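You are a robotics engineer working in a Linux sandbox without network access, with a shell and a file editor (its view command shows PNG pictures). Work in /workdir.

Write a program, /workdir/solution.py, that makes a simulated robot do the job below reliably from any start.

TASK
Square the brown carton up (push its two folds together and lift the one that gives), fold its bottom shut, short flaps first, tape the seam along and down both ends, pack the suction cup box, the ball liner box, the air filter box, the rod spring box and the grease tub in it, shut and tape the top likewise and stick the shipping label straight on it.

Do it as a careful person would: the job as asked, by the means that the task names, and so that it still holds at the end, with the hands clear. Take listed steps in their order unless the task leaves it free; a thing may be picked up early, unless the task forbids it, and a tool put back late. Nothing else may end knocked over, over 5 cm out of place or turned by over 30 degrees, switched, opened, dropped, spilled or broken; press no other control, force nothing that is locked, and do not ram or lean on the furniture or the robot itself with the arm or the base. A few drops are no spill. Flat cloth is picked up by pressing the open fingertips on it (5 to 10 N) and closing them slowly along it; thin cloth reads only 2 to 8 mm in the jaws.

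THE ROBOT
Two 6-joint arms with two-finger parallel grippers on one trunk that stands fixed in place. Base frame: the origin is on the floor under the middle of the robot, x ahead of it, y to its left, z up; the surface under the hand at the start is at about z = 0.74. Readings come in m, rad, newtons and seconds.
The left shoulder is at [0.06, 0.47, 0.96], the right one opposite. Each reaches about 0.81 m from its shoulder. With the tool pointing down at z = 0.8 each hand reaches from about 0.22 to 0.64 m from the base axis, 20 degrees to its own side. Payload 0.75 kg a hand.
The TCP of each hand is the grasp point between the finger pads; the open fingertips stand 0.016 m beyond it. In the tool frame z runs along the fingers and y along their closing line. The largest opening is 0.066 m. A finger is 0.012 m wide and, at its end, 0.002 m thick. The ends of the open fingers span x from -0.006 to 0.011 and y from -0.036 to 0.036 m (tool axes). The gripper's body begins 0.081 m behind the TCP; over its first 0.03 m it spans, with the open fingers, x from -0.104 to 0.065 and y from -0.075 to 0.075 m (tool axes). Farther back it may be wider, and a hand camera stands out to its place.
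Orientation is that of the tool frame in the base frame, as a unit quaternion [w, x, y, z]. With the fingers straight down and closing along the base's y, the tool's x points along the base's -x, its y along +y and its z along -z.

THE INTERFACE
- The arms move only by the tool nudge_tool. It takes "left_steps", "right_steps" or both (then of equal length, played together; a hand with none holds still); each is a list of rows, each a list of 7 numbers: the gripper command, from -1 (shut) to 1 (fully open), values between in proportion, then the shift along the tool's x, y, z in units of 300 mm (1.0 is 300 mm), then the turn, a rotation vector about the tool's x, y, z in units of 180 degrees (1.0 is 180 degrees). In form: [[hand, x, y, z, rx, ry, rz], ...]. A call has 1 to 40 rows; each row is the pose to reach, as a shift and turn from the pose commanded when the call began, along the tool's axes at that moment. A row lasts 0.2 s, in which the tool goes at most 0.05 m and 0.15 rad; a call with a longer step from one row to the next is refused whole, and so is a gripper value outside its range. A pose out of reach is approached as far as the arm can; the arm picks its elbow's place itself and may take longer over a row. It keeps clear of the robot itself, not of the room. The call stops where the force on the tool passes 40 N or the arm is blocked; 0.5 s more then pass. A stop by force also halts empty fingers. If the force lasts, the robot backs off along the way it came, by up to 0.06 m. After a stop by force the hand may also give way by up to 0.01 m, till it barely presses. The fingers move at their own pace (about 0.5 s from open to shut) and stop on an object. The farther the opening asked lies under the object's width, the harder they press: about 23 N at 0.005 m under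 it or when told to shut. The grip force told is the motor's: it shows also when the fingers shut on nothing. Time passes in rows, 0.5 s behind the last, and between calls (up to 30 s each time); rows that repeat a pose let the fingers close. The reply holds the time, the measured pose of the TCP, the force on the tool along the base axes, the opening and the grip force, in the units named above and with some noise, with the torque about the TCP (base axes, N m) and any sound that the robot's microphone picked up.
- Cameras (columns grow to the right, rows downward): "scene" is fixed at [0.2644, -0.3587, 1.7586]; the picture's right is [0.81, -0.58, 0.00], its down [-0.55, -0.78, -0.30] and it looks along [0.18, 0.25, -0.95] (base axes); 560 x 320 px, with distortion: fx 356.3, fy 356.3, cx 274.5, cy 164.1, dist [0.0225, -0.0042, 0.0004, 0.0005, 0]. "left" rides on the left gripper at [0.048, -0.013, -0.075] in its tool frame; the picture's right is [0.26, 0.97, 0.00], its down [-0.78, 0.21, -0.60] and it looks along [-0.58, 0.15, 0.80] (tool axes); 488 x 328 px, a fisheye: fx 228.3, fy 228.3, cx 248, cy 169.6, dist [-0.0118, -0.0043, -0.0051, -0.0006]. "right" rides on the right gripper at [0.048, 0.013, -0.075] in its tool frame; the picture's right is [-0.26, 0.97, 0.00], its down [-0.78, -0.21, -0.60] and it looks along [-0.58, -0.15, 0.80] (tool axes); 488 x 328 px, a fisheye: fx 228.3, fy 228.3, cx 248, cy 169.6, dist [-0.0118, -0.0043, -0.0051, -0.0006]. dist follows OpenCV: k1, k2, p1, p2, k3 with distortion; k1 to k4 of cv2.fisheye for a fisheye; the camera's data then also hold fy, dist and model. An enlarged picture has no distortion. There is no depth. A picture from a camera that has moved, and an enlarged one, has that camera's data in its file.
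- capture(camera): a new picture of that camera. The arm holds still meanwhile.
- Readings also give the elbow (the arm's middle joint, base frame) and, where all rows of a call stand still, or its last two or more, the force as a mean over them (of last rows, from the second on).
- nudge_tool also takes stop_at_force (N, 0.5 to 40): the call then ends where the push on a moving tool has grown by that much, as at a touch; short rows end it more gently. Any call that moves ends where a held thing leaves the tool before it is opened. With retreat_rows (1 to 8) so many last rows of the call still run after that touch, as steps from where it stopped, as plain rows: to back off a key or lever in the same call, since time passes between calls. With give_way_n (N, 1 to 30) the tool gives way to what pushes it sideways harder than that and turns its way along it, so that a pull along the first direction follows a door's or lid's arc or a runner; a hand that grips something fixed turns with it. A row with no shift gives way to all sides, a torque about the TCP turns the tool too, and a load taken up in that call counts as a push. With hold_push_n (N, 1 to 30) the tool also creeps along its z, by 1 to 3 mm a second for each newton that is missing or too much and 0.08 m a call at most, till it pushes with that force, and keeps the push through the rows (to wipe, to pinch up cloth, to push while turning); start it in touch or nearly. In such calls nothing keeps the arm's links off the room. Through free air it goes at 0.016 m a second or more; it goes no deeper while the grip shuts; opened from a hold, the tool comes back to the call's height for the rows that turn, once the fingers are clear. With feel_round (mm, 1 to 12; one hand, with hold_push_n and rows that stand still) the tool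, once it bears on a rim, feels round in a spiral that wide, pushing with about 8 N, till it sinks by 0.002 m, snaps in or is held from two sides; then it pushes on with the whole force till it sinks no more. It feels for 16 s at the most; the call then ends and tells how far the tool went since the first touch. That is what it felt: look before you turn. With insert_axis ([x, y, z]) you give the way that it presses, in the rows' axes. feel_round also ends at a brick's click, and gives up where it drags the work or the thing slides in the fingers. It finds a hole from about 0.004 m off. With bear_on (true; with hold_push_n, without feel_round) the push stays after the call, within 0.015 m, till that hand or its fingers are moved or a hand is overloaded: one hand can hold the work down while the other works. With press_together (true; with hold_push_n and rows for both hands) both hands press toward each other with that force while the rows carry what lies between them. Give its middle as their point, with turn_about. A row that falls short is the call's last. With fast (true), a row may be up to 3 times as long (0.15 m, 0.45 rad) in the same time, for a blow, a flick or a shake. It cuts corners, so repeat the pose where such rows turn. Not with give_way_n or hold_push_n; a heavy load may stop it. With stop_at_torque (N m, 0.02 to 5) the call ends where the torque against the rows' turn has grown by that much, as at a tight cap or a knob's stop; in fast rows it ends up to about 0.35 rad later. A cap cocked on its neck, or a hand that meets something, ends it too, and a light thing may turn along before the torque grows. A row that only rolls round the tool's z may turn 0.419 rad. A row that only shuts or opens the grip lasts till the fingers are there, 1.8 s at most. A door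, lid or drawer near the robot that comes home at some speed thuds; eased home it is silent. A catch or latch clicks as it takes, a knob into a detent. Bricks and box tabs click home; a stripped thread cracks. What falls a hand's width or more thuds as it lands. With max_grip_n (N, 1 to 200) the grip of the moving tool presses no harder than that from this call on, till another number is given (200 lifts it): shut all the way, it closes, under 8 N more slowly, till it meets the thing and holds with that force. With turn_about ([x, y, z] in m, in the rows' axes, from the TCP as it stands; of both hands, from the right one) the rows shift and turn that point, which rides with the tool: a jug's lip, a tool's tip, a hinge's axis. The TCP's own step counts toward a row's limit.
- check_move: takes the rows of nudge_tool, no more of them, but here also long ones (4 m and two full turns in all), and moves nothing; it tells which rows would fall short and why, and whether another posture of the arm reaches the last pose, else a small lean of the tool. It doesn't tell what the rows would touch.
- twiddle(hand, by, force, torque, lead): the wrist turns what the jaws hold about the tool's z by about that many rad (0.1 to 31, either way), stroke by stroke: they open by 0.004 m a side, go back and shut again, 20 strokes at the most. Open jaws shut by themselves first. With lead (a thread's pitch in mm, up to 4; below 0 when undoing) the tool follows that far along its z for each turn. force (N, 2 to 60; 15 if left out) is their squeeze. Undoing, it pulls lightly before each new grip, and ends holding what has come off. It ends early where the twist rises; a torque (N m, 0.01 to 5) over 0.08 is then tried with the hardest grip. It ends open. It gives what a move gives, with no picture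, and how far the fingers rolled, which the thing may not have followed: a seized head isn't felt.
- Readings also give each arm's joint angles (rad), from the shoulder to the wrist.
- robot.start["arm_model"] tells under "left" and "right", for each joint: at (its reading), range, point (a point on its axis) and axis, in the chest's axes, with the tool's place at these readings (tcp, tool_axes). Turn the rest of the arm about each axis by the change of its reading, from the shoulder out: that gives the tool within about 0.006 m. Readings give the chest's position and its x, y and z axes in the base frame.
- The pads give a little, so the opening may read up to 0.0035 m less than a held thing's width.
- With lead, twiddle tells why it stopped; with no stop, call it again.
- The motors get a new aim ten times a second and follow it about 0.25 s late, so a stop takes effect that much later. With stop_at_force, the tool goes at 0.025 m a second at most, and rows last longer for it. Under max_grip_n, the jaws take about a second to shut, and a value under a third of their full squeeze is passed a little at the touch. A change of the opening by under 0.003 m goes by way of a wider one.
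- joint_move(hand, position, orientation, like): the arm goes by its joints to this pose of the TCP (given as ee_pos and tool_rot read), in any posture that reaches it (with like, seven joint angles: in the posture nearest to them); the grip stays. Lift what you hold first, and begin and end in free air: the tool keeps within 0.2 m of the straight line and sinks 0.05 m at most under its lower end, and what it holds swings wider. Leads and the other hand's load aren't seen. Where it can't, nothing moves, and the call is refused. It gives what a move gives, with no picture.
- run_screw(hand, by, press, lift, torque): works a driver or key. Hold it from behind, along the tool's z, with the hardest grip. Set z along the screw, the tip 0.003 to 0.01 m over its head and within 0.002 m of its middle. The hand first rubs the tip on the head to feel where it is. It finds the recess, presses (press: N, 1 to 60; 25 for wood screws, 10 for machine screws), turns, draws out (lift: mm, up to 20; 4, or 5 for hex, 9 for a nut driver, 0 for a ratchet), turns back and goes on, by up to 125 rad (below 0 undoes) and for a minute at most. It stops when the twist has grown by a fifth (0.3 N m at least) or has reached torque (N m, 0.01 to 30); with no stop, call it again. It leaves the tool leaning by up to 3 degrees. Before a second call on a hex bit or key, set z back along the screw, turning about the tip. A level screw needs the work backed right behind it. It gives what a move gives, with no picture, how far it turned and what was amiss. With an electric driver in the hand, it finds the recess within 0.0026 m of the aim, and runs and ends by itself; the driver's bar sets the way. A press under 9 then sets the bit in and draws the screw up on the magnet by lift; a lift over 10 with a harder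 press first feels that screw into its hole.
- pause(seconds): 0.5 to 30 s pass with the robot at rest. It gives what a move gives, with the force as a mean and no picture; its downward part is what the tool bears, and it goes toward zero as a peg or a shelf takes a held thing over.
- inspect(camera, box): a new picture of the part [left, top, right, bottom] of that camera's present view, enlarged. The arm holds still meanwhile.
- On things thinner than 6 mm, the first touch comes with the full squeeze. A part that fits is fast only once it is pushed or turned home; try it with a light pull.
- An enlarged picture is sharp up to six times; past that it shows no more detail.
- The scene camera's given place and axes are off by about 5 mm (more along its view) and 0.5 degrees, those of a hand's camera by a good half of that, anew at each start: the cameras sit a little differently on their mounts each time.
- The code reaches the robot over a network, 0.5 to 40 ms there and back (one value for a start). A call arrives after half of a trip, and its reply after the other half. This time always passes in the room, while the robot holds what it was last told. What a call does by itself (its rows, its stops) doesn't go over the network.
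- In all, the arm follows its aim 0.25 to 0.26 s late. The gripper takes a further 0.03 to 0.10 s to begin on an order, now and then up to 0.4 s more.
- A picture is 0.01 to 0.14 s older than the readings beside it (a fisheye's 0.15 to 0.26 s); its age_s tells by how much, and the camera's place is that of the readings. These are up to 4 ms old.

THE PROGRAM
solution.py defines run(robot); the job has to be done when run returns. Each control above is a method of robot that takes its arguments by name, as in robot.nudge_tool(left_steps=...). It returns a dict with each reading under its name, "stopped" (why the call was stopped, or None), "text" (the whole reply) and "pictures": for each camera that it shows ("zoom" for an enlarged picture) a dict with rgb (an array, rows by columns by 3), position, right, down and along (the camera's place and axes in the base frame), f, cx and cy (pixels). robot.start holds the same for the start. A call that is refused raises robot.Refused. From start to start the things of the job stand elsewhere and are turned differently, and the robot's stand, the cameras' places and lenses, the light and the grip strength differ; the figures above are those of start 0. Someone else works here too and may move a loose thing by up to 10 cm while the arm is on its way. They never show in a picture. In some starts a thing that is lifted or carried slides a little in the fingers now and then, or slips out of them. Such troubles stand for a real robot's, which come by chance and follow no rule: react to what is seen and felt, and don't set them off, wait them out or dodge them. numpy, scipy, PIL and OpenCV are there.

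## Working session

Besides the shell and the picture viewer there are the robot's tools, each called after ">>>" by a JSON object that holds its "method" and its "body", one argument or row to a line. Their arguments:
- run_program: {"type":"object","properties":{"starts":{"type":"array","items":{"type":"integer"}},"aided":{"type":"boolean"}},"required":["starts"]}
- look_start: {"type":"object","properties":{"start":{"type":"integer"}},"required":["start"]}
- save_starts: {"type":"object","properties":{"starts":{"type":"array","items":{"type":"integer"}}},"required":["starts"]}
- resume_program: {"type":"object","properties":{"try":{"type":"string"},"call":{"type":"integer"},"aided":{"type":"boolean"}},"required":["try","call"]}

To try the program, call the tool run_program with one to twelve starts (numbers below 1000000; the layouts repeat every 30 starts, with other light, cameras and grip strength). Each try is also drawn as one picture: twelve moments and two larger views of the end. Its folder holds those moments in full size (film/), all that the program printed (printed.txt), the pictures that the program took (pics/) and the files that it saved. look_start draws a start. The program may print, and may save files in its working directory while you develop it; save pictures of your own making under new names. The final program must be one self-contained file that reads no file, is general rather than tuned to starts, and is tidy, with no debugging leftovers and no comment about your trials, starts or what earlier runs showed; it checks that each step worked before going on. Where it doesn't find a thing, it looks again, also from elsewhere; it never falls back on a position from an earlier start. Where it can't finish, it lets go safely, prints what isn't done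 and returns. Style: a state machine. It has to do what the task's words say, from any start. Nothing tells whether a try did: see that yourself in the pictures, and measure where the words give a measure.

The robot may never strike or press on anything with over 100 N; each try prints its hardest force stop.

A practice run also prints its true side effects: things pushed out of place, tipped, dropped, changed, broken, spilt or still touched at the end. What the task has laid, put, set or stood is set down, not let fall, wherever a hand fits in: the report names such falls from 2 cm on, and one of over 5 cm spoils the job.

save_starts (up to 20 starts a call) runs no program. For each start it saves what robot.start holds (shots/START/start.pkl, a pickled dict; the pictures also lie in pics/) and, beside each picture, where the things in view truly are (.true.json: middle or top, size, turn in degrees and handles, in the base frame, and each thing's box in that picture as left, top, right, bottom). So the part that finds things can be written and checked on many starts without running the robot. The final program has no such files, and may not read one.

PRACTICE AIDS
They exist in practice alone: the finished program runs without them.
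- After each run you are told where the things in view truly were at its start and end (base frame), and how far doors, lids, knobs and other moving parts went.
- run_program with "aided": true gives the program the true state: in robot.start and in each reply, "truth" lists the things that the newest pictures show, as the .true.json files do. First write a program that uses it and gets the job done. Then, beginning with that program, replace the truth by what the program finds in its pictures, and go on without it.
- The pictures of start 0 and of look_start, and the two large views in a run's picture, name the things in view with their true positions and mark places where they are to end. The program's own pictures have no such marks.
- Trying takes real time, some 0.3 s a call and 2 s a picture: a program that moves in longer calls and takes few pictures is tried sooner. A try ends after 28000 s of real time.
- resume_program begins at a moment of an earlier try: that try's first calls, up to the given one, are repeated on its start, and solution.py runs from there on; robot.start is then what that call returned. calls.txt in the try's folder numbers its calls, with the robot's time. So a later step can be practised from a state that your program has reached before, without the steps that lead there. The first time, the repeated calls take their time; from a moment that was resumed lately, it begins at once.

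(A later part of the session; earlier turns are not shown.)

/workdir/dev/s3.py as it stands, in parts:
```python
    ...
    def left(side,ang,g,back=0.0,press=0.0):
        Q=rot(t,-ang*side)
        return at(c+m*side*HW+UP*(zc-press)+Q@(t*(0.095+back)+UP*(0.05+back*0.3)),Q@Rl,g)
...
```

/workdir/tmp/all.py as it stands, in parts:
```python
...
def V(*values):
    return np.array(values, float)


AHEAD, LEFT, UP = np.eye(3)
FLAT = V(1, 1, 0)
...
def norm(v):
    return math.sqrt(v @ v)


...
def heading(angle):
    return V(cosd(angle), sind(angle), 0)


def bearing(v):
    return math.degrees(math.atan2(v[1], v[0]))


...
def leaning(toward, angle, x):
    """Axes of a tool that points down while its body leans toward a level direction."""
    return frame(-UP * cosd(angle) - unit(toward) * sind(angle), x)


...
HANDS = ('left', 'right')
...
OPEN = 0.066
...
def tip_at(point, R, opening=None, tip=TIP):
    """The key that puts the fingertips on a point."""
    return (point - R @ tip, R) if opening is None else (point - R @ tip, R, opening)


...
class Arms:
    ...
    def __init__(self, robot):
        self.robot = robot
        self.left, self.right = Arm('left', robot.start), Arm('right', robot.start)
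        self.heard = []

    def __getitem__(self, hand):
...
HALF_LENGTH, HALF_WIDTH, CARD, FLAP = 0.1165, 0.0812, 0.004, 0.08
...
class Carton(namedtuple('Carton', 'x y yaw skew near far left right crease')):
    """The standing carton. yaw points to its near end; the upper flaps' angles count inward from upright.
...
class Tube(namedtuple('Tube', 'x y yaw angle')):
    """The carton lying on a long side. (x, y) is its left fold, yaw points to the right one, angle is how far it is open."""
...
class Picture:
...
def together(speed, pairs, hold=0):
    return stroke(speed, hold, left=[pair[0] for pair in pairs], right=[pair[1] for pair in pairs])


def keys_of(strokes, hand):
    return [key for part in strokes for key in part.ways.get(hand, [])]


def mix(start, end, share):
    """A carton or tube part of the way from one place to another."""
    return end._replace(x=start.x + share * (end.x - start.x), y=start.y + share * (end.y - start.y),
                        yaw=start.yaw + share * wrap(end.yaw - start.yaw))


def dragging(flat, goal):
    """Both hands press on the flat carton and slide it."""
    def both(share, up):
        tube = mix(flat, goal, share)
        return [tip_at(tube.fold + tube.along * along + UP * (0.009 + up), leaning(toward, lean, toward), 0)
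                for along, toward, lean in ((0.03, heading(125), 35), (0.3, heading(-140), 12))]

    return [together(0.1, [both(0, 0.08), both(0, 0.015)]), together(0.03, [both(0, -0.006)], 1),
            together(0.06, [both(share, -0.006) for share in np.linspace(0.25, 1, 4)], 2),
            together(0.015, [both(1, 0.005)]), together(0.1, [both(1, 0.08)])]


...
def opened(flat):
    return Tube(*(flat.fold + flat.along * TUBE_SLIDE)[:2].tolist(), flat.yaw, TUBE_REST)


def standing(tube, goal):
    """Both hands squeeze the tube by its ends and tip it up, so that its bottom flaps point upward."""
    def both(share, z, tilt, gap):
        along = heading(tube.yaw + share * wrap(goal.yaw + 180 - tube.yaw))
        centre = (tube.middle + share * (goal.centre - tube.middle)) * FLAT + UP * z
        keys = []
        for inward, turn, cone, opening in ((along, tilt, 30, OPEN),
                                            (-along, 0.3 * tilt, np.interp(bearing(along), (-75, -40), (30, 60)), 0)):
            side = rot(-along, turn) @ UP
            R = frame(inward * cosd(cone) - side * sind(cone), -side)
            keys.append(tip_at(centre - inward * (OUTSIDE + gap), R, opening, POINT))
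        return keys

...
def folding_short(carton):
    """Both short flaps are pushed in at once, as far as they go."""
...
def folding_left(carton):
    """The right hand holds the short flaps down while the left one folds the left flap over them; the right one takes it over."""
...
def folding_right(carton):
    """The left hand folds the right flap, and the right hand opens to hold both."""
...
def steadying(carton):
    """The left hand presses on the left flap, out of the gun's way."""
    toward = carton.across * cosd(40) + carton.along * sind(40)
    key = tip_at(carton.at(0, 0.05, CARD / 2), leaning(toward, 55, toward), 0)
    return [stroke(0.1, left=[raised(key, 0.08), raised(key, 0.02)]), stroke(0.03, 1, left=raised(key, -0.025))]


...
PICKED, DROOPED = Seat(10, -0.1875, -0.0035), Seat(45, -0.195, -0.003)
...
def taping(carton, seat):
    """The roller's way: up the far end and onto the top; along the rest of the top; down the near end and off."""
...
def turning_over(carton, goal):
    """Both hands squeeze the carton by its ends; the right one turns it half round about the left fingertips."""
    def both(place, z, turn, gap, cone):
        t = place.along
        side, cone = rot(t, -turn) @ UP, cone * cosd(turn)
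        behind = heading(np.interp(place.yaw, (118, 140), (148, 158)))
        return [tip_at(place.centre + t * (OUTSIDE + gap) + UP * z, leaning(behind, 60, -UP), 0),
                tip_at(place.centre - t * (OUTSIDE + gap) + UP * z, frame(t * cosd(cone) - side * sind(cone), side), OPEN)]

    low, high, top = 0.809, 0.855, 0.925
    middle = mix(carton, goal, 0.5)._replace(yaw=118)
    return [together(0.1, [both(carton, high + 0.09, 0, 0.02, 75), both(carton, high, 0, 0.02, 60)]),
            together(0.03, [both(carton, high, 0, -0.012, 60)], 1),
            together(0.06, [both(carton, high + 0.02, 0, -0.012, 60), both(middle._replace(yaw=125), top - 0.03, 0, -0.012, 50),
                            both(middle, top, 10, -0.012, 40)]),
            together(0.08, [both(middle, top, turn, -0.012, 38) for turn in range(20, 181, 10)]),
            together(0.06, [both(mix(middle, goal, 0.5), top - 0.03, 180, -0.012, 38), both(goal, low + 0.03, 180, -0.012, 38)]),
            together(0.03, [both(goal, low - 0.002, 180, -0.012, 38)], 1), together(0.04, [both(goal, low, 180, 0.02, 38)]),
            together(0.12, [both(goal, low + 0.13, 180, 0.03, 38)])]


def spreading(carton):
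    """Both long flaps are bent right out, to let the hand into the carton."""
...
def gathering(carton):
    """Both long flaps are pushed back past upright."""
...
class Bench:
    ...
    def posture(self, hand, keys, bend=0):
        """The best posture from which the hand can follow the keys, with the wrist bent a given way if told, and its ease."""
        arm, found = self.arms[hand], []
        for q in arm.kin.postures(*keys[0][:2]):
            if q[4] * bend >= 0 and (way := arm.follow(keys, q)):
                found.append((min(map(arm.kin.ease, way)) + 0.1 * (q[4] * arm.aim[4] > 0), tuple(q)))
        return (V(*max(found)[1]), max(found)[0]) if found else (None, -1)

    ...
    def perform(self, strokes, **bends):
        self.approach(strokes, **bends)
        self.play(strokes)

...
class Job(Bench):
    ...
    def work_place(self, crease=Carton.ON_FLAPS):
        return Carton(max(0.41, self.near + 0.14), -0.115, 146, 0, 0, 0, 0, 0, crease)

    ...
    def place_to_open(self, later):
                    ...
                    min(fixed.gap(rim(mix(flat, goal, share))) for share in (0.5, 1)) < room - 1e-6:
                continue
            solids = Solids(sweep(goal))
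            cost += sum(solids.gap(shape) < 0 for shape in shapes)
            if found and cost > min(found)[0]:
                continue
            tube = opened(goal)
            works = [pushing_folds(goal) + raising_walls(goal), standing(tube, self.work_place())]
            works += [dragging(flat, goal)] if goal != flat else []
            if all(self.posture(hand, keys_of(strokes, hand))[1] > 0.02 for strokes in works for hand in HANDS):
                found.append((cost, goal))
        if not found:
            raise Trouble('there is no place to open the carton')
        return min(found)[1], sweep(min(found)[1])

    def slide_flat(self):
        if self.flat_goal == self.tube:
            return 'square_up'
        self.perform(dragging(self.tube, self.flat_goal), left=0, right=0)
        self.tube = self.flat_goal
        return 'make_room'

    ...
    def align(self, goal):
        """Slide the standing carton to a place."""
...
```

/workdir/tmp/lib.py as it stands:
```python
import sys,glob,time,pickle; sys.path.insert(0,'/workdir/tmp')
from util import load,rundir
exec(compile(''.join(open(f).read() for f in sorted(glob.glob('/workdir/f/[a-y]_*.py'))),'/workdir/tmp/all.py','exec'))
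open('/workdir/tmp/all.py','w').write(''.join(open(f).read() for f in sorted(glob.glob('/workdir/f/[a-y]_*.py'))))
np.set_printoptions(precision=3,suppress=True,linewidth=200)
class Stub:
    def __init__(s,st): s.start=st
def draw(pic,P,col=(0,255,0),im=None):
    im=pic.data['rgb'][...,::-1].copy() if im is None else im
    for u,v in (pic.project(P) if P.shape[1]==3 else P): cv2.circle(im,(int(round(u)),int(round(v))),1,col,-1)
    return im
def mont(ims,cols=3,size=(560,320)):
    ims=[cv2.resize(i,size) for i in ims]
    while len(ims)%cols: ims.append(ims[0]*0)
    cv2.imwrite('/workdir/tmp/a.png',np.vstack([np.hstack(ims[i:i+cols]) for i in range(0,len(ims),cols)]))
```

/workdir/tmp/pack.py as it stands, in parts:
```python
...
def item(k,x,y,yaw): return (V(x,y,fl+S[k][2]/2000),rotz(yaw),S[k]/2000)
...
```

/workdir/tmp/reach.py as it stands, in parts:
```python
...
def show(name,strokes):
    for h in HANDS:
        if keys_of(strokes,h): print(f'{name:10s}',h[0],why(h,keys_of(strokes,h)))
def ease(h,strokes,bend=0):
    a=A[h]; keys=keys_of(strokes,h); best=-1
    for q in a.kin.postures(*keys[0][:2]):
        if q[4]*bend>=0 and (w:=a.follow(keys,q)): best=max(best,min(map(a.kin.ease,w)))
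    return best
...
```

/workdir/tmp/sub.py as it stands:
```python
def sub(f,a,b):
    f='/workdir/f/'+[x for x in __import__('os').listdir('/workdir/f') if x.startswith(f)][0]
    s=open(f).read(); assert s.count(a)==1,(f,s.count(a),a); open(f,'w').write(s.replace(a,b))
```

```bash
cd /workdir/tmp; python3 - <<'EOF'
from sub import sub
sub('e_','''    def both(share, up):
        tube = mix(flat, goal, share)
        return [tip_at(tube.fold + tube.along * along + UP * (0.009 + up), leaning(toward, lean, toward), 0)
                for along, toward, lean in ((0.03, heading(125), 35), (0.3, heading(-140), 12))]
''','''    def both(share, up):
        tube, keys = mix(flat, goal, share), []
        for along, shoulder in zip((0.03, 0.3), shoulders):
            toward = (shoulder - flat.fold - flat.along * along) * FLAT
            R = leaning(toward, np.interp(norm(toward), (0.5, 0.72), (5, 45)), toward)
            keys.append(tip_at(tube.fold + tube.along * along + UP * (0.009 + up), R, 0))
        return keys
''')
sub('e_','def dragging(flat, goal):','def dragging(flat, goal, shoulders):')
sub('e_','''        for inward, turn, cone, opening in ((along, tilt, 30, OPEN),
                                            (-along, 0.3 * tilt, np.interp(bearing(along), (-75, -40), (30, 60)), 0)):''','''        for inward, turn, cone, opening in ((along, tilt, 30, OPEN), (-along, 0.3 * tilt, 42, 0)):''')
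sub('e_',"[both(carton, high + 0.09, 0, 0.02, 75), both(carton, high, 0, 0.02, 60)]","[both(carton, high + 0.09, 0, 0.02, 78), both(carton, high, 0, 0.018, 65)]")
sub('e_',"[both(carton, high, 0, -0.012, 60)]","[both(carton, high, 0, -0.012, 65)]")
sub('e_',"both(carton, high + 0.02, 0, -0.012, 60)","both(carton, high + 0.02, 0, -0.012, 65)")
sub('g_',"[dragging(flat, goal)]","[dragging(flat, goal, self.arms.shoulders)]")
sub('g_',"dragging(self.tube, self.flat_goal)","dragging(self.tube, self.flat_goal, self.arms.shoulders)")
sub('b_',"        self.heard = []\n","        self.shoulders, self.heard = (self.left.kin.shoulder, self.right.kin.shoulder), []\n")
EOF
cat > scan.py <<'EOF'
from reach import *
def row(name,f,phis,bl=0,br=0):
    print(name,'   phi',phis)
    for x in (0.41,0.44,0.47):
        for y in (-0.08,-0.115,-0.15):
            out=[]
            for phi in phis:
                s=f(Carton(x,y,180-phi,0,0,0,0,0,0.922)); out.append('/'.join(f'{max(-9,int(ease(h,s,b)*100)):3d}' for h,b in (('left',bl),('right',br)) if keys_of(s,h)))
            print(f'  {x} {y:6.3f}',' | '.join(out))
top=lambda C:C._replace(crease=0.846)
row('stand',lambda C:standing(opened(Tube(C.x,0.02,-85,2)),C),(60,70,80,90))
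row('shortb',folding_short,(50,60,70,80,90))
row('longb',lambda C:folding_left(C)+folding_right(C),(24,30,36,42,48),-1,1)
row('longt',lambda C:folding_left(top(C))+folding_right(top(C)),(24,30,36,42,48),-1,1)
row('tapeb',lambda C:sum(taping(C,DROOPED),[])+steadying(C),(24,30,36,42,48))
row('tapet',lambda C:sum(taping(top(C),DROOPED),[])+steadying(top(C)),(24,30,36,42,48))
row('over',lambda C:turning_over(C,top(C)._replace(y=-0.15,yaw=130)),(24,30,36,42,48))
row('sprgath',lambda C:spreading(top(C))+gathering(top(C)),(35,45,55,65))
row('shortt',lambda C:folding_short(top(C)),(35,45,55,65))
EOF
timeout 400 python3 scan.py
```

```text
stand    phi (60, 70, 80, 90)
  0.41 -0.080   5/ 29 |  11/ 30 |  14/ 38 |  18/ 50
  0.41 -0.115   2/ 30 |   9/ 30 |  12/ 34 |  17/ 50
  0.41 -0.150   0/ 30 |   6/ 30 |  10/ 30 |  15/ 44
  0.44 -0.080   7/ 15 |  10/ 37 |  15/ 37 |  16/ 50
  0.44 -0.115   4/ 20 |   8/ 37 |  13/ 37 |  16/ 47
  0.44 -0.150   2/ 20 |   6/ 37 |  11/ 37 |  15/ 41
  0.47 -0.080   6/ -9 |  11/ 26 |  14/ 44 |  14/ 49
  0.47 -0.115   4/ -9 |   9/ 29 |  13/ 44 |  12/ 44
  0.47 -0.150   1/ -9 |   7/ 31 |  12/ 44 |   2/ 44
shortb    phi (50, 60, 70, 80, 90)
  0.41 -0.080  50/ 38 |  48/ 50 |  48/ 50 |  50/ 50 |  50/ 50
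  0.41 -0.115  50/ 49 |  50/ 50 |  50/ 50 |  47/ 50 |  41/ 50
  0.41 -0.150  37/ 50 |  40/ 50 |  39/ 50 |  35/ 50 |  21/ 50
  0.44 -0.080  50/ -9 |  50/ 47 |  50/ 50 |  50/ 50 |  44/ 50
  0.44 -0.115  45/ 20 |  46/ 50 |  44/ 50 |  40/ 50 |  28/ 50
  0.44 -0.150  30/ 32 |  32/ 50 |  31/ 50 |  22/ 50 |  -9/ 50
  0.47 -0.080  50/ -9 |  50/ 17 |  48/ 50 |  42/ 50 |  30/ 50
  0.47 -0.115  38/ -9 |  38/ 31 |  36/ 50 |  30/ 50 |  -9/ 50
  0.47 -0.150  15/ -9 |  18/ 41 |  10/ 50 |  -9/ 50 |  -9/ 50
longb    phi (24, 30, 36, 42, 48)
  0.41 -0.080  27/ -9 |  37/ -9 |  30/ -9 |  18/ -9 |   2/ -9
  0.41 -0.115  27/  4 |  37/  8 |  31/ 13 |  18/ 17 |   4/ 22
  0.41 -0.150  16/ 36 |  27/ 38 |  29/ 40 |  19/ 41 |   6/ 42
  0.44 -0.080  32/ -9 |  36/ -9 |  24/ -9 |  11/ -9 |   0/ -9
  0.44 -0.115  27/ -9 |  35/ -9 |  25/ -9 |  12/ -9 |   0/ -9
  0.44 -0.150  15/  4 |  25/  8 |  23/ 12 |  14/ 16 |   0/ 20
  0.47 -0.080  36/ -9 |  30/ -9 |  18/ -9 |   4/ -9 |  -1/ -9
  0.47 -0.115  25/ -9 |  29/ -9 |  20/ -9 |   7/ -9 |  -4/ -9
  0.47 -0.150  12/ -9 |  23/ -9 |  17/ -9 |   8/ -9 |  -4/ -9
longt    phi (24, 30, 36, 42, 48)
  0.41 -0.080  21/ 16 |  27/ 19 |  33/ 23 |  36/ 27 |  29/ 31
  0.41 -0.115  12/ 39 |  19/ 40 |  26/ 41 |  31/ 43 |  27/ 44
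  0.41 -0.150   0/ 49 |  10/ 49 |  17/ 50 |  23/ 50 |  23/ 50
  0.44 -0.080  20/ -9 |  26/ -9 |  31/ -9 |  31/ -9 |  26/ -9
  0.44 -0.115  10/ 20 |  18/ 22 |  24/ 25 |  28/ 29 |  23/ 32
  0.44 -0.150  -9/ 40 |   8/ 40 |  16/ 41 |  22/ 42 |  18/ 44
  0.47 -0.080  18/ -9 |  25/ -9 |  30/ -9 |  26/ -9 |  24/ -9
  0.47 -0.115   9/ -9 |  16/ -9 |  22/ -9 |  23/ -9 |  18/ -9
  0.47 -0.150  -9/ 19 |   6/ 20 |  14/ 23 |  19/ 26 |  13/ 29
tapeb    phi (24, 30, 36, 42, 48)
  0.41 -0.080  25/ 14 |  38/ 30 |  50/ 14 |  44/ -9 |  37/ -9
  0.41 -0.115  23/ 30 |  36/ 40 |  42/ 27 |  36/ 10 |  27/ -9
  0.41 -0.150  24/ 41 |  37/ 45 |  33/ 37 |  25/ 24 |  -9/  5
  0.44 -0.080  31/ -9 |  43/  4 |  43/ 16 |  36/ -9 |  27/ -9
  0.44 -0.115  30/ -9 |  41/ 23 |  34/ 28 |  26/ 12 |  -9/ -9
  0.44 -0.150  31/ 10 |  31/ 34 |  20/ 39 |  -9/ 25 |  -9/  7
  0.47 -0.080  36/ -9 |  41/ -9 |  34/ -9 |  26/ -9 |  -9/ -9
  0.47 -0.115  36/ -9 |  32/ -9 |  23/ 14 |  -9/ 13 |  -9/ -9
  0.47 -0.150  28/ -9 |  13/ -9 |  -9/ 27 |  -9/ 26 |  -9/  8
tapet    phi (24, 30, 36, 42, 48)
  0.41 -0.080  24/ 27 |  35/ 23 |  36/ 15 |  31/ -9 |  24/ -9
  0.41 -0.115  20/ 27 |  31/ 21 |  29/ 19 |  23/ 12 |  15/ -9
  0.41 -0.150  17/ 29 |  26/ 22 |  20/ 18 |  13/ 17 |   4/ 10
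  0.44 -0.080  27/ 31 |  35/ 27 |  30/ 17 |  23/ -9 |  15/ -9
  0.44 -0.115  24/ 30 |  27/ 25 |  22/ 22 |  14/ 14 |   5/ -9
  0.44 -0.150  23/ 26 |  19/ 26 |  12/ 21 |   2/ 19 |  -9/ 11
  0.47 -0.080  31/  4 |  28/ 31 |  22/ 18 |  14/ -9 |   3/ -9
  0.47 -0.115  25/ 24 |  20/ 30 |  13/ 26 |   3/ 14 |  -9/ -9
  0.47 -0.150  16/ 23 |  10/ 30 |   0/ 25 |  -9/ 22 |  -9/ 11
over    phi (24, 30, 36, 42, 48)
  0.41 -0.080  36/ -9 |  36/ -9 |  36/ -9 |  36/ 11 |  36/ 11
  0.41 -0.115  36/ -9 |  36/ -9 |  36/  9 |  36/  9 |  36/  9
  0.41 -0.150  35/ -9 |  36/  7 |  36/  7 |  36/  7 |  36/  7
  0.44 -0.080  34/ -9 |  34/ -9 |  34/ -9 |  34/ -9 |  34/  0
  0.44 -0.115  34/ -9 |  34/ -9 |  34/ -9 |  34/  1 |  34/  1
  0.44 -0.150  33/ -9 |  34/ -9 |  34/ -9 |  34/ -9 |  34/ -9
  0.47 -0.080  30/ -9 |  30/ -9 |  30/ -9 |  30/ -9 |  30/ -9
  0.47 -0.115  32/ -9 |  32/ -9 |  32/ -9 |  32/ -9 |  32/ -9
  0.47 -0.150  30/ -9 |  32/ -9 |  32/ -9 |  32/ -9 |  32/ -9
sprgath    phi (35, 45, 55, 65)
  0.41 -0.080  -9/ 10 |  10/ 18 |  30/ 33 |  16/ 46
  0.41 -0.115  -9/  9 |   4/ 15 |  26/ 29 |  -9/ 40
  0.41 -0.150  -9/ 12 |   0/ 12 |  16/ 24 |  -9/ 34
  0.44 -0.080  -2/ 11 |  13/ 16 |  25/ 30 |  -9/ 46
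  0.44 -0.115  -9/ 12 |   8/ 12 |  16/ 26 |  -9/ 40
  0.44 -0.150  -9/ 14 |   4/ 10 |  -9/ 21 |  -9/ 34
  0.47 -0.080  -3/ 14 |  16/ 15 |   9/ 28 |  -9/ 43
  0.47 -0.115  -9/ 15 |  12/ 12 |  -9/ 23 |  -9/ 38
  0.47 -0.150  -9/ 18 |   6/ 10 |  -9/ 18 |  -9/ 33
shortt    phi (35, 45, 55, 65)
  0.41 -0.080  33/  5 |  41/ 44 |  28/ 50 |  25/ 50
  0.41 -0.115  33/ 27 |  38/ 50 |  34/ 50 |  29/ 50
  0.41 -0.150  20/ 41 |  27/ 50 |  30/ 50 |  30/ 50
  0.44 -0.080  40/ -9 |  40/ 21 |  29/ 43 |  28/ 49
  0.44 -0.115  29/ -9 |  33/ 36 |  35/ 49 |  33/ 50
  0.44 -0.150  14/ -9 |  21/ 44 |  24/ 50 |  24/ 50
  0.47 -0.080  35/ -9 |  38/ -9 |  31/ 33 |  33/ 42
  0.47 -0.115  23/ -9 |  28/ -9 |  30/ 40 |  29/ 47
  0.47 -0.150   4/ -9 |  13/ 11 |  16/ 45 |  16/ 50
```

```bash
cd /workdir/tmp; python3 - <<'EOF'
from sub import sub
sub('e_',"[both(carton, high + 0.09, 0, 0.02, 78), both","[both(carton, high + 0.075, 0, 0.016, 80), both")
sub('e_',"both(mix(middle, goal, 0.5), top - 0.03, 180, -0.012, 38), both(goal, low + 0.03, 180, -0.012, 38)","both(mix(middle, goal, 0.5), top - 0.03, 180, -0.012, 40), both(goal, low + 0.03, 180, -0.012, 42)")
sub('e_',"[both(goal, low - 0.002, 180, -0.012, 38)], 1), together(0.04, [both(goal, low, 180, 0.02, 38)]","[both(goal, low - 0.002, 180, -0.012, 42)], 1), together(0.04, [both(goal, low, 180, 0.02, 42)]")
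sub('e_',"both(goal, low + 0.13, 180, 0.03, 38)","both(goal, low + 0.12, 180, 0.03, 50)")
sub('g_','''        return Carton(max(0.41, self.near + 0.14), -0.115, 146, 0, 0, 0, 0, 0, crease)

    def packing_place(self):
        return self.work_place(Carton.ON_BOTTOM)._replace(y=-0.16, yaw=135)
''','''        return Carton(max(0.4, self.near + 0.09), -0.135, 147, 0, 0, 0, 0, 0, crease)

    def standing_place(self):
        return self.work_place()._replace(x=max(0.41, self.near + 0.11), y=-0.115, yaw=102)

    def packing_place(self):
        return self.work_place(Carton.ON_BOTTOM)._replace(x=max(0.41, self.near + 0.1), y=-0.155, yaw=128)
''')
sub('g_',"for place, half in ((self.work_place(), HALF_WIDTH + 0.035), (packing, HALF_WIDTH + 0.075))]","for place, half in ((self.standing_place(), HALF_WIDTH + 0.02), (self.work_place(), HALF_WIDTH + 0.035),\n                                     (packing, HALF_WIDTH + 0.075))]")
sub('g_',"standing(tube, self.work_place())","standing(tube, self.standing_place())")
sub('g_',"goal = self.work_place()._replace(skew=self.tube.angle - 90)","goal = self.standing_place()._replace(skew=self.tube.angle - 90)")
sub('g_','''        self.align(self.work_place())
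        self.perform(folding_short''','''        if not self.reaches(folding_short(self.carton)):
            self.align(self.standing_place())
        self.perform(folding_short''')
sub('g_',"if all(self.posture(hand, keys_of(strokes, hand))[1] > 0.02 for strokes in works for hand in HANDS):","if all(map(self.reaches, works)):")
sub('f_','''    def go(self''','''    def reaches(self, strokes):
        return all(self.posture(hand, keys)[1] > 0 for hand in HANDS if (keys := keys_of(strokes, hand)))

    def go(self''')
sub('f_','''                found.append((min(map(arm.kin.ease, way)) + 0.1 * (q[4] * arm.aim[4] > 0), tuple(q)))
        return (V(*max(found)[1]), max(found)[0]) if found else (None, -1)''','''                ease = min(map(arm.kin.ease, way))
                found.append((ease + 0.1 * (q[4] > 0), q, ease))
        return max(found, key=lambda item: item[0])[1:] if found else (None, -1)''')
EOF
cat > r2.py <<'EOF'
from reach import *
W=Carton(0.40,-0.135,147,0,0,0,0,0,0.922); T=W._replace(crease=0.846)
for P in (T._replace(x=0.41,y=-0.155,yaw=128),T._replace(x=0.437,y=-0.173,yaw=129),T._replace(x=0.44,y=-0.17,yaw=120)):
    show('over',turning_over(W,P)); show('spread',spreading(P)); show('gather',gathering(P))
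EOF
timeout 100 python3 r2.py | sed 's/np.float64//g'; timeout 200 python3 fake.py 9
```

```text
over       l +((0.36), 25, (1.3, 0.8, 1.5, -1.6, 0.7, 2.2)) -((0.36), 25, (1.3, 0.8, 1.5, 1.5, -0.7, -1.0))
over       r +((0.09), 16, (0.1, 1.0, 1.0, 1.1, 2.1, -1.1)) -fail@8/28 q=[ 0.1  0.5  1.7 -2.  -1.3 -2.8]
spread     l +((0.21), 12, (0.7, 1.0, 0.9, 0.6, 0.9, -0.4))
spread     r +((0.21), 12, (1.0, 0.1, 2.3, -0.3, 0.4, 0.6)) -((0.01), 0, (1.0, -0.1, 1.9, 3.0, -0.8, -2.8))
gather     l +((0.15), 9, (0.9, 0.5, 1.6, 1.4, 0.3, -1.1)) -((0.15), 9, (0.9, 0.5, 1.6, -1.7, -0.3, 2.1))
gather     r +((0.22), 1, (1.2, -0.2, 2.6, -0.7, 0.4, 1.1)) -((0.03), 8, (1.0, 0.0, 2.1, 3.0, -0.7, -2.7))
over       l +((0.3), 25, (1.3, 0.9, 1.4, -1.6, 0.7, 2.1)) -((0.3), 25, (1.3, 0.9, 1.4, 1.6, -0.7, -1.1))
over       r +((0.05), 16, (0.1, 1.0, 0.9, 1.1, 2.1, -1.0)) -fail@9/28 q=[ 0.1  0.5  1.7 -1.9 -1.4 -3. ]
spread     l +fail@17/18 q=[ 0.7  1.   0.6  0.5  1.1 -0.2]
spread     r +((0.19), 12, (0.9, 0.1, 2.3, -0.2, 0.3, 0.4))
gather     l +((0.16), 9, (0.9, 0.6, 1.5, 1.2, 0.3, -0.8)) -((0.16), 9, (0.9, 0.6, 1.5, -1.9, -0.3, 2.3))
gather     r +((0.14), 1, (1.0, -0.2, 2.6, -0.5, 0.3, 0.7)) -fail@6/13 q=[ 0.9 -0.1  2.3  3.  -0.5 -2.8]
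over       l +((0.34), 25, (1.2, 0.8, 1.5, -1.7, 0.6, 2.1)) -((0.34), 25, (1.2, 0.8, 1.5, 1.4, -0.6, -1.0))
over       r +((0.05), 16, (0.1, 1.0, 0.9, 1.1, 2.1, -1.0)) -fail@9/28 q=[ 0.1  0.5  1.7 -1.9 -1.4 -3. ]
spread     l nostart
spread     r +((0.26), 12, (1.0, 0.2, 2.2, -0.4, 0.4, 0.7)) -((0.06), 0, (0.9, 0.0, 1.9, 2.9, -0.9, -2.7))
gather     l +((0.21), 1, (0.5, 1.0, 1.1, 1.5, 0.8, -1.2)) -((0.21), 1, (0.5, 1.0, 1.1, -1.7, -0.8, 2.0))
gather     r +((0.27), 1, (1.1, -0.1, 2.5, -0.7, 0.4, 1.2)) -((0.07), 9, (0.9, 0.2, 1.9, 2.9, -0.7, -2.6))
--- 9 tape: the tape gun is not to be seen in the hand
Not done: the job stopped at "tape" on the carton's top.
   t 880 slide[-2 -2]15 teal:l0/0 green:l0/0 blue:l-15/0 red:l0/0 yellow:l0/0 | cpu {'pack': 9} 24
    tape.longrow.r=0 packT.goods.l=-19 packT.goods.r=-19 packT.longrow.r=0 fold_longT.room.l=-28 tapeT.longrow.r=0
```

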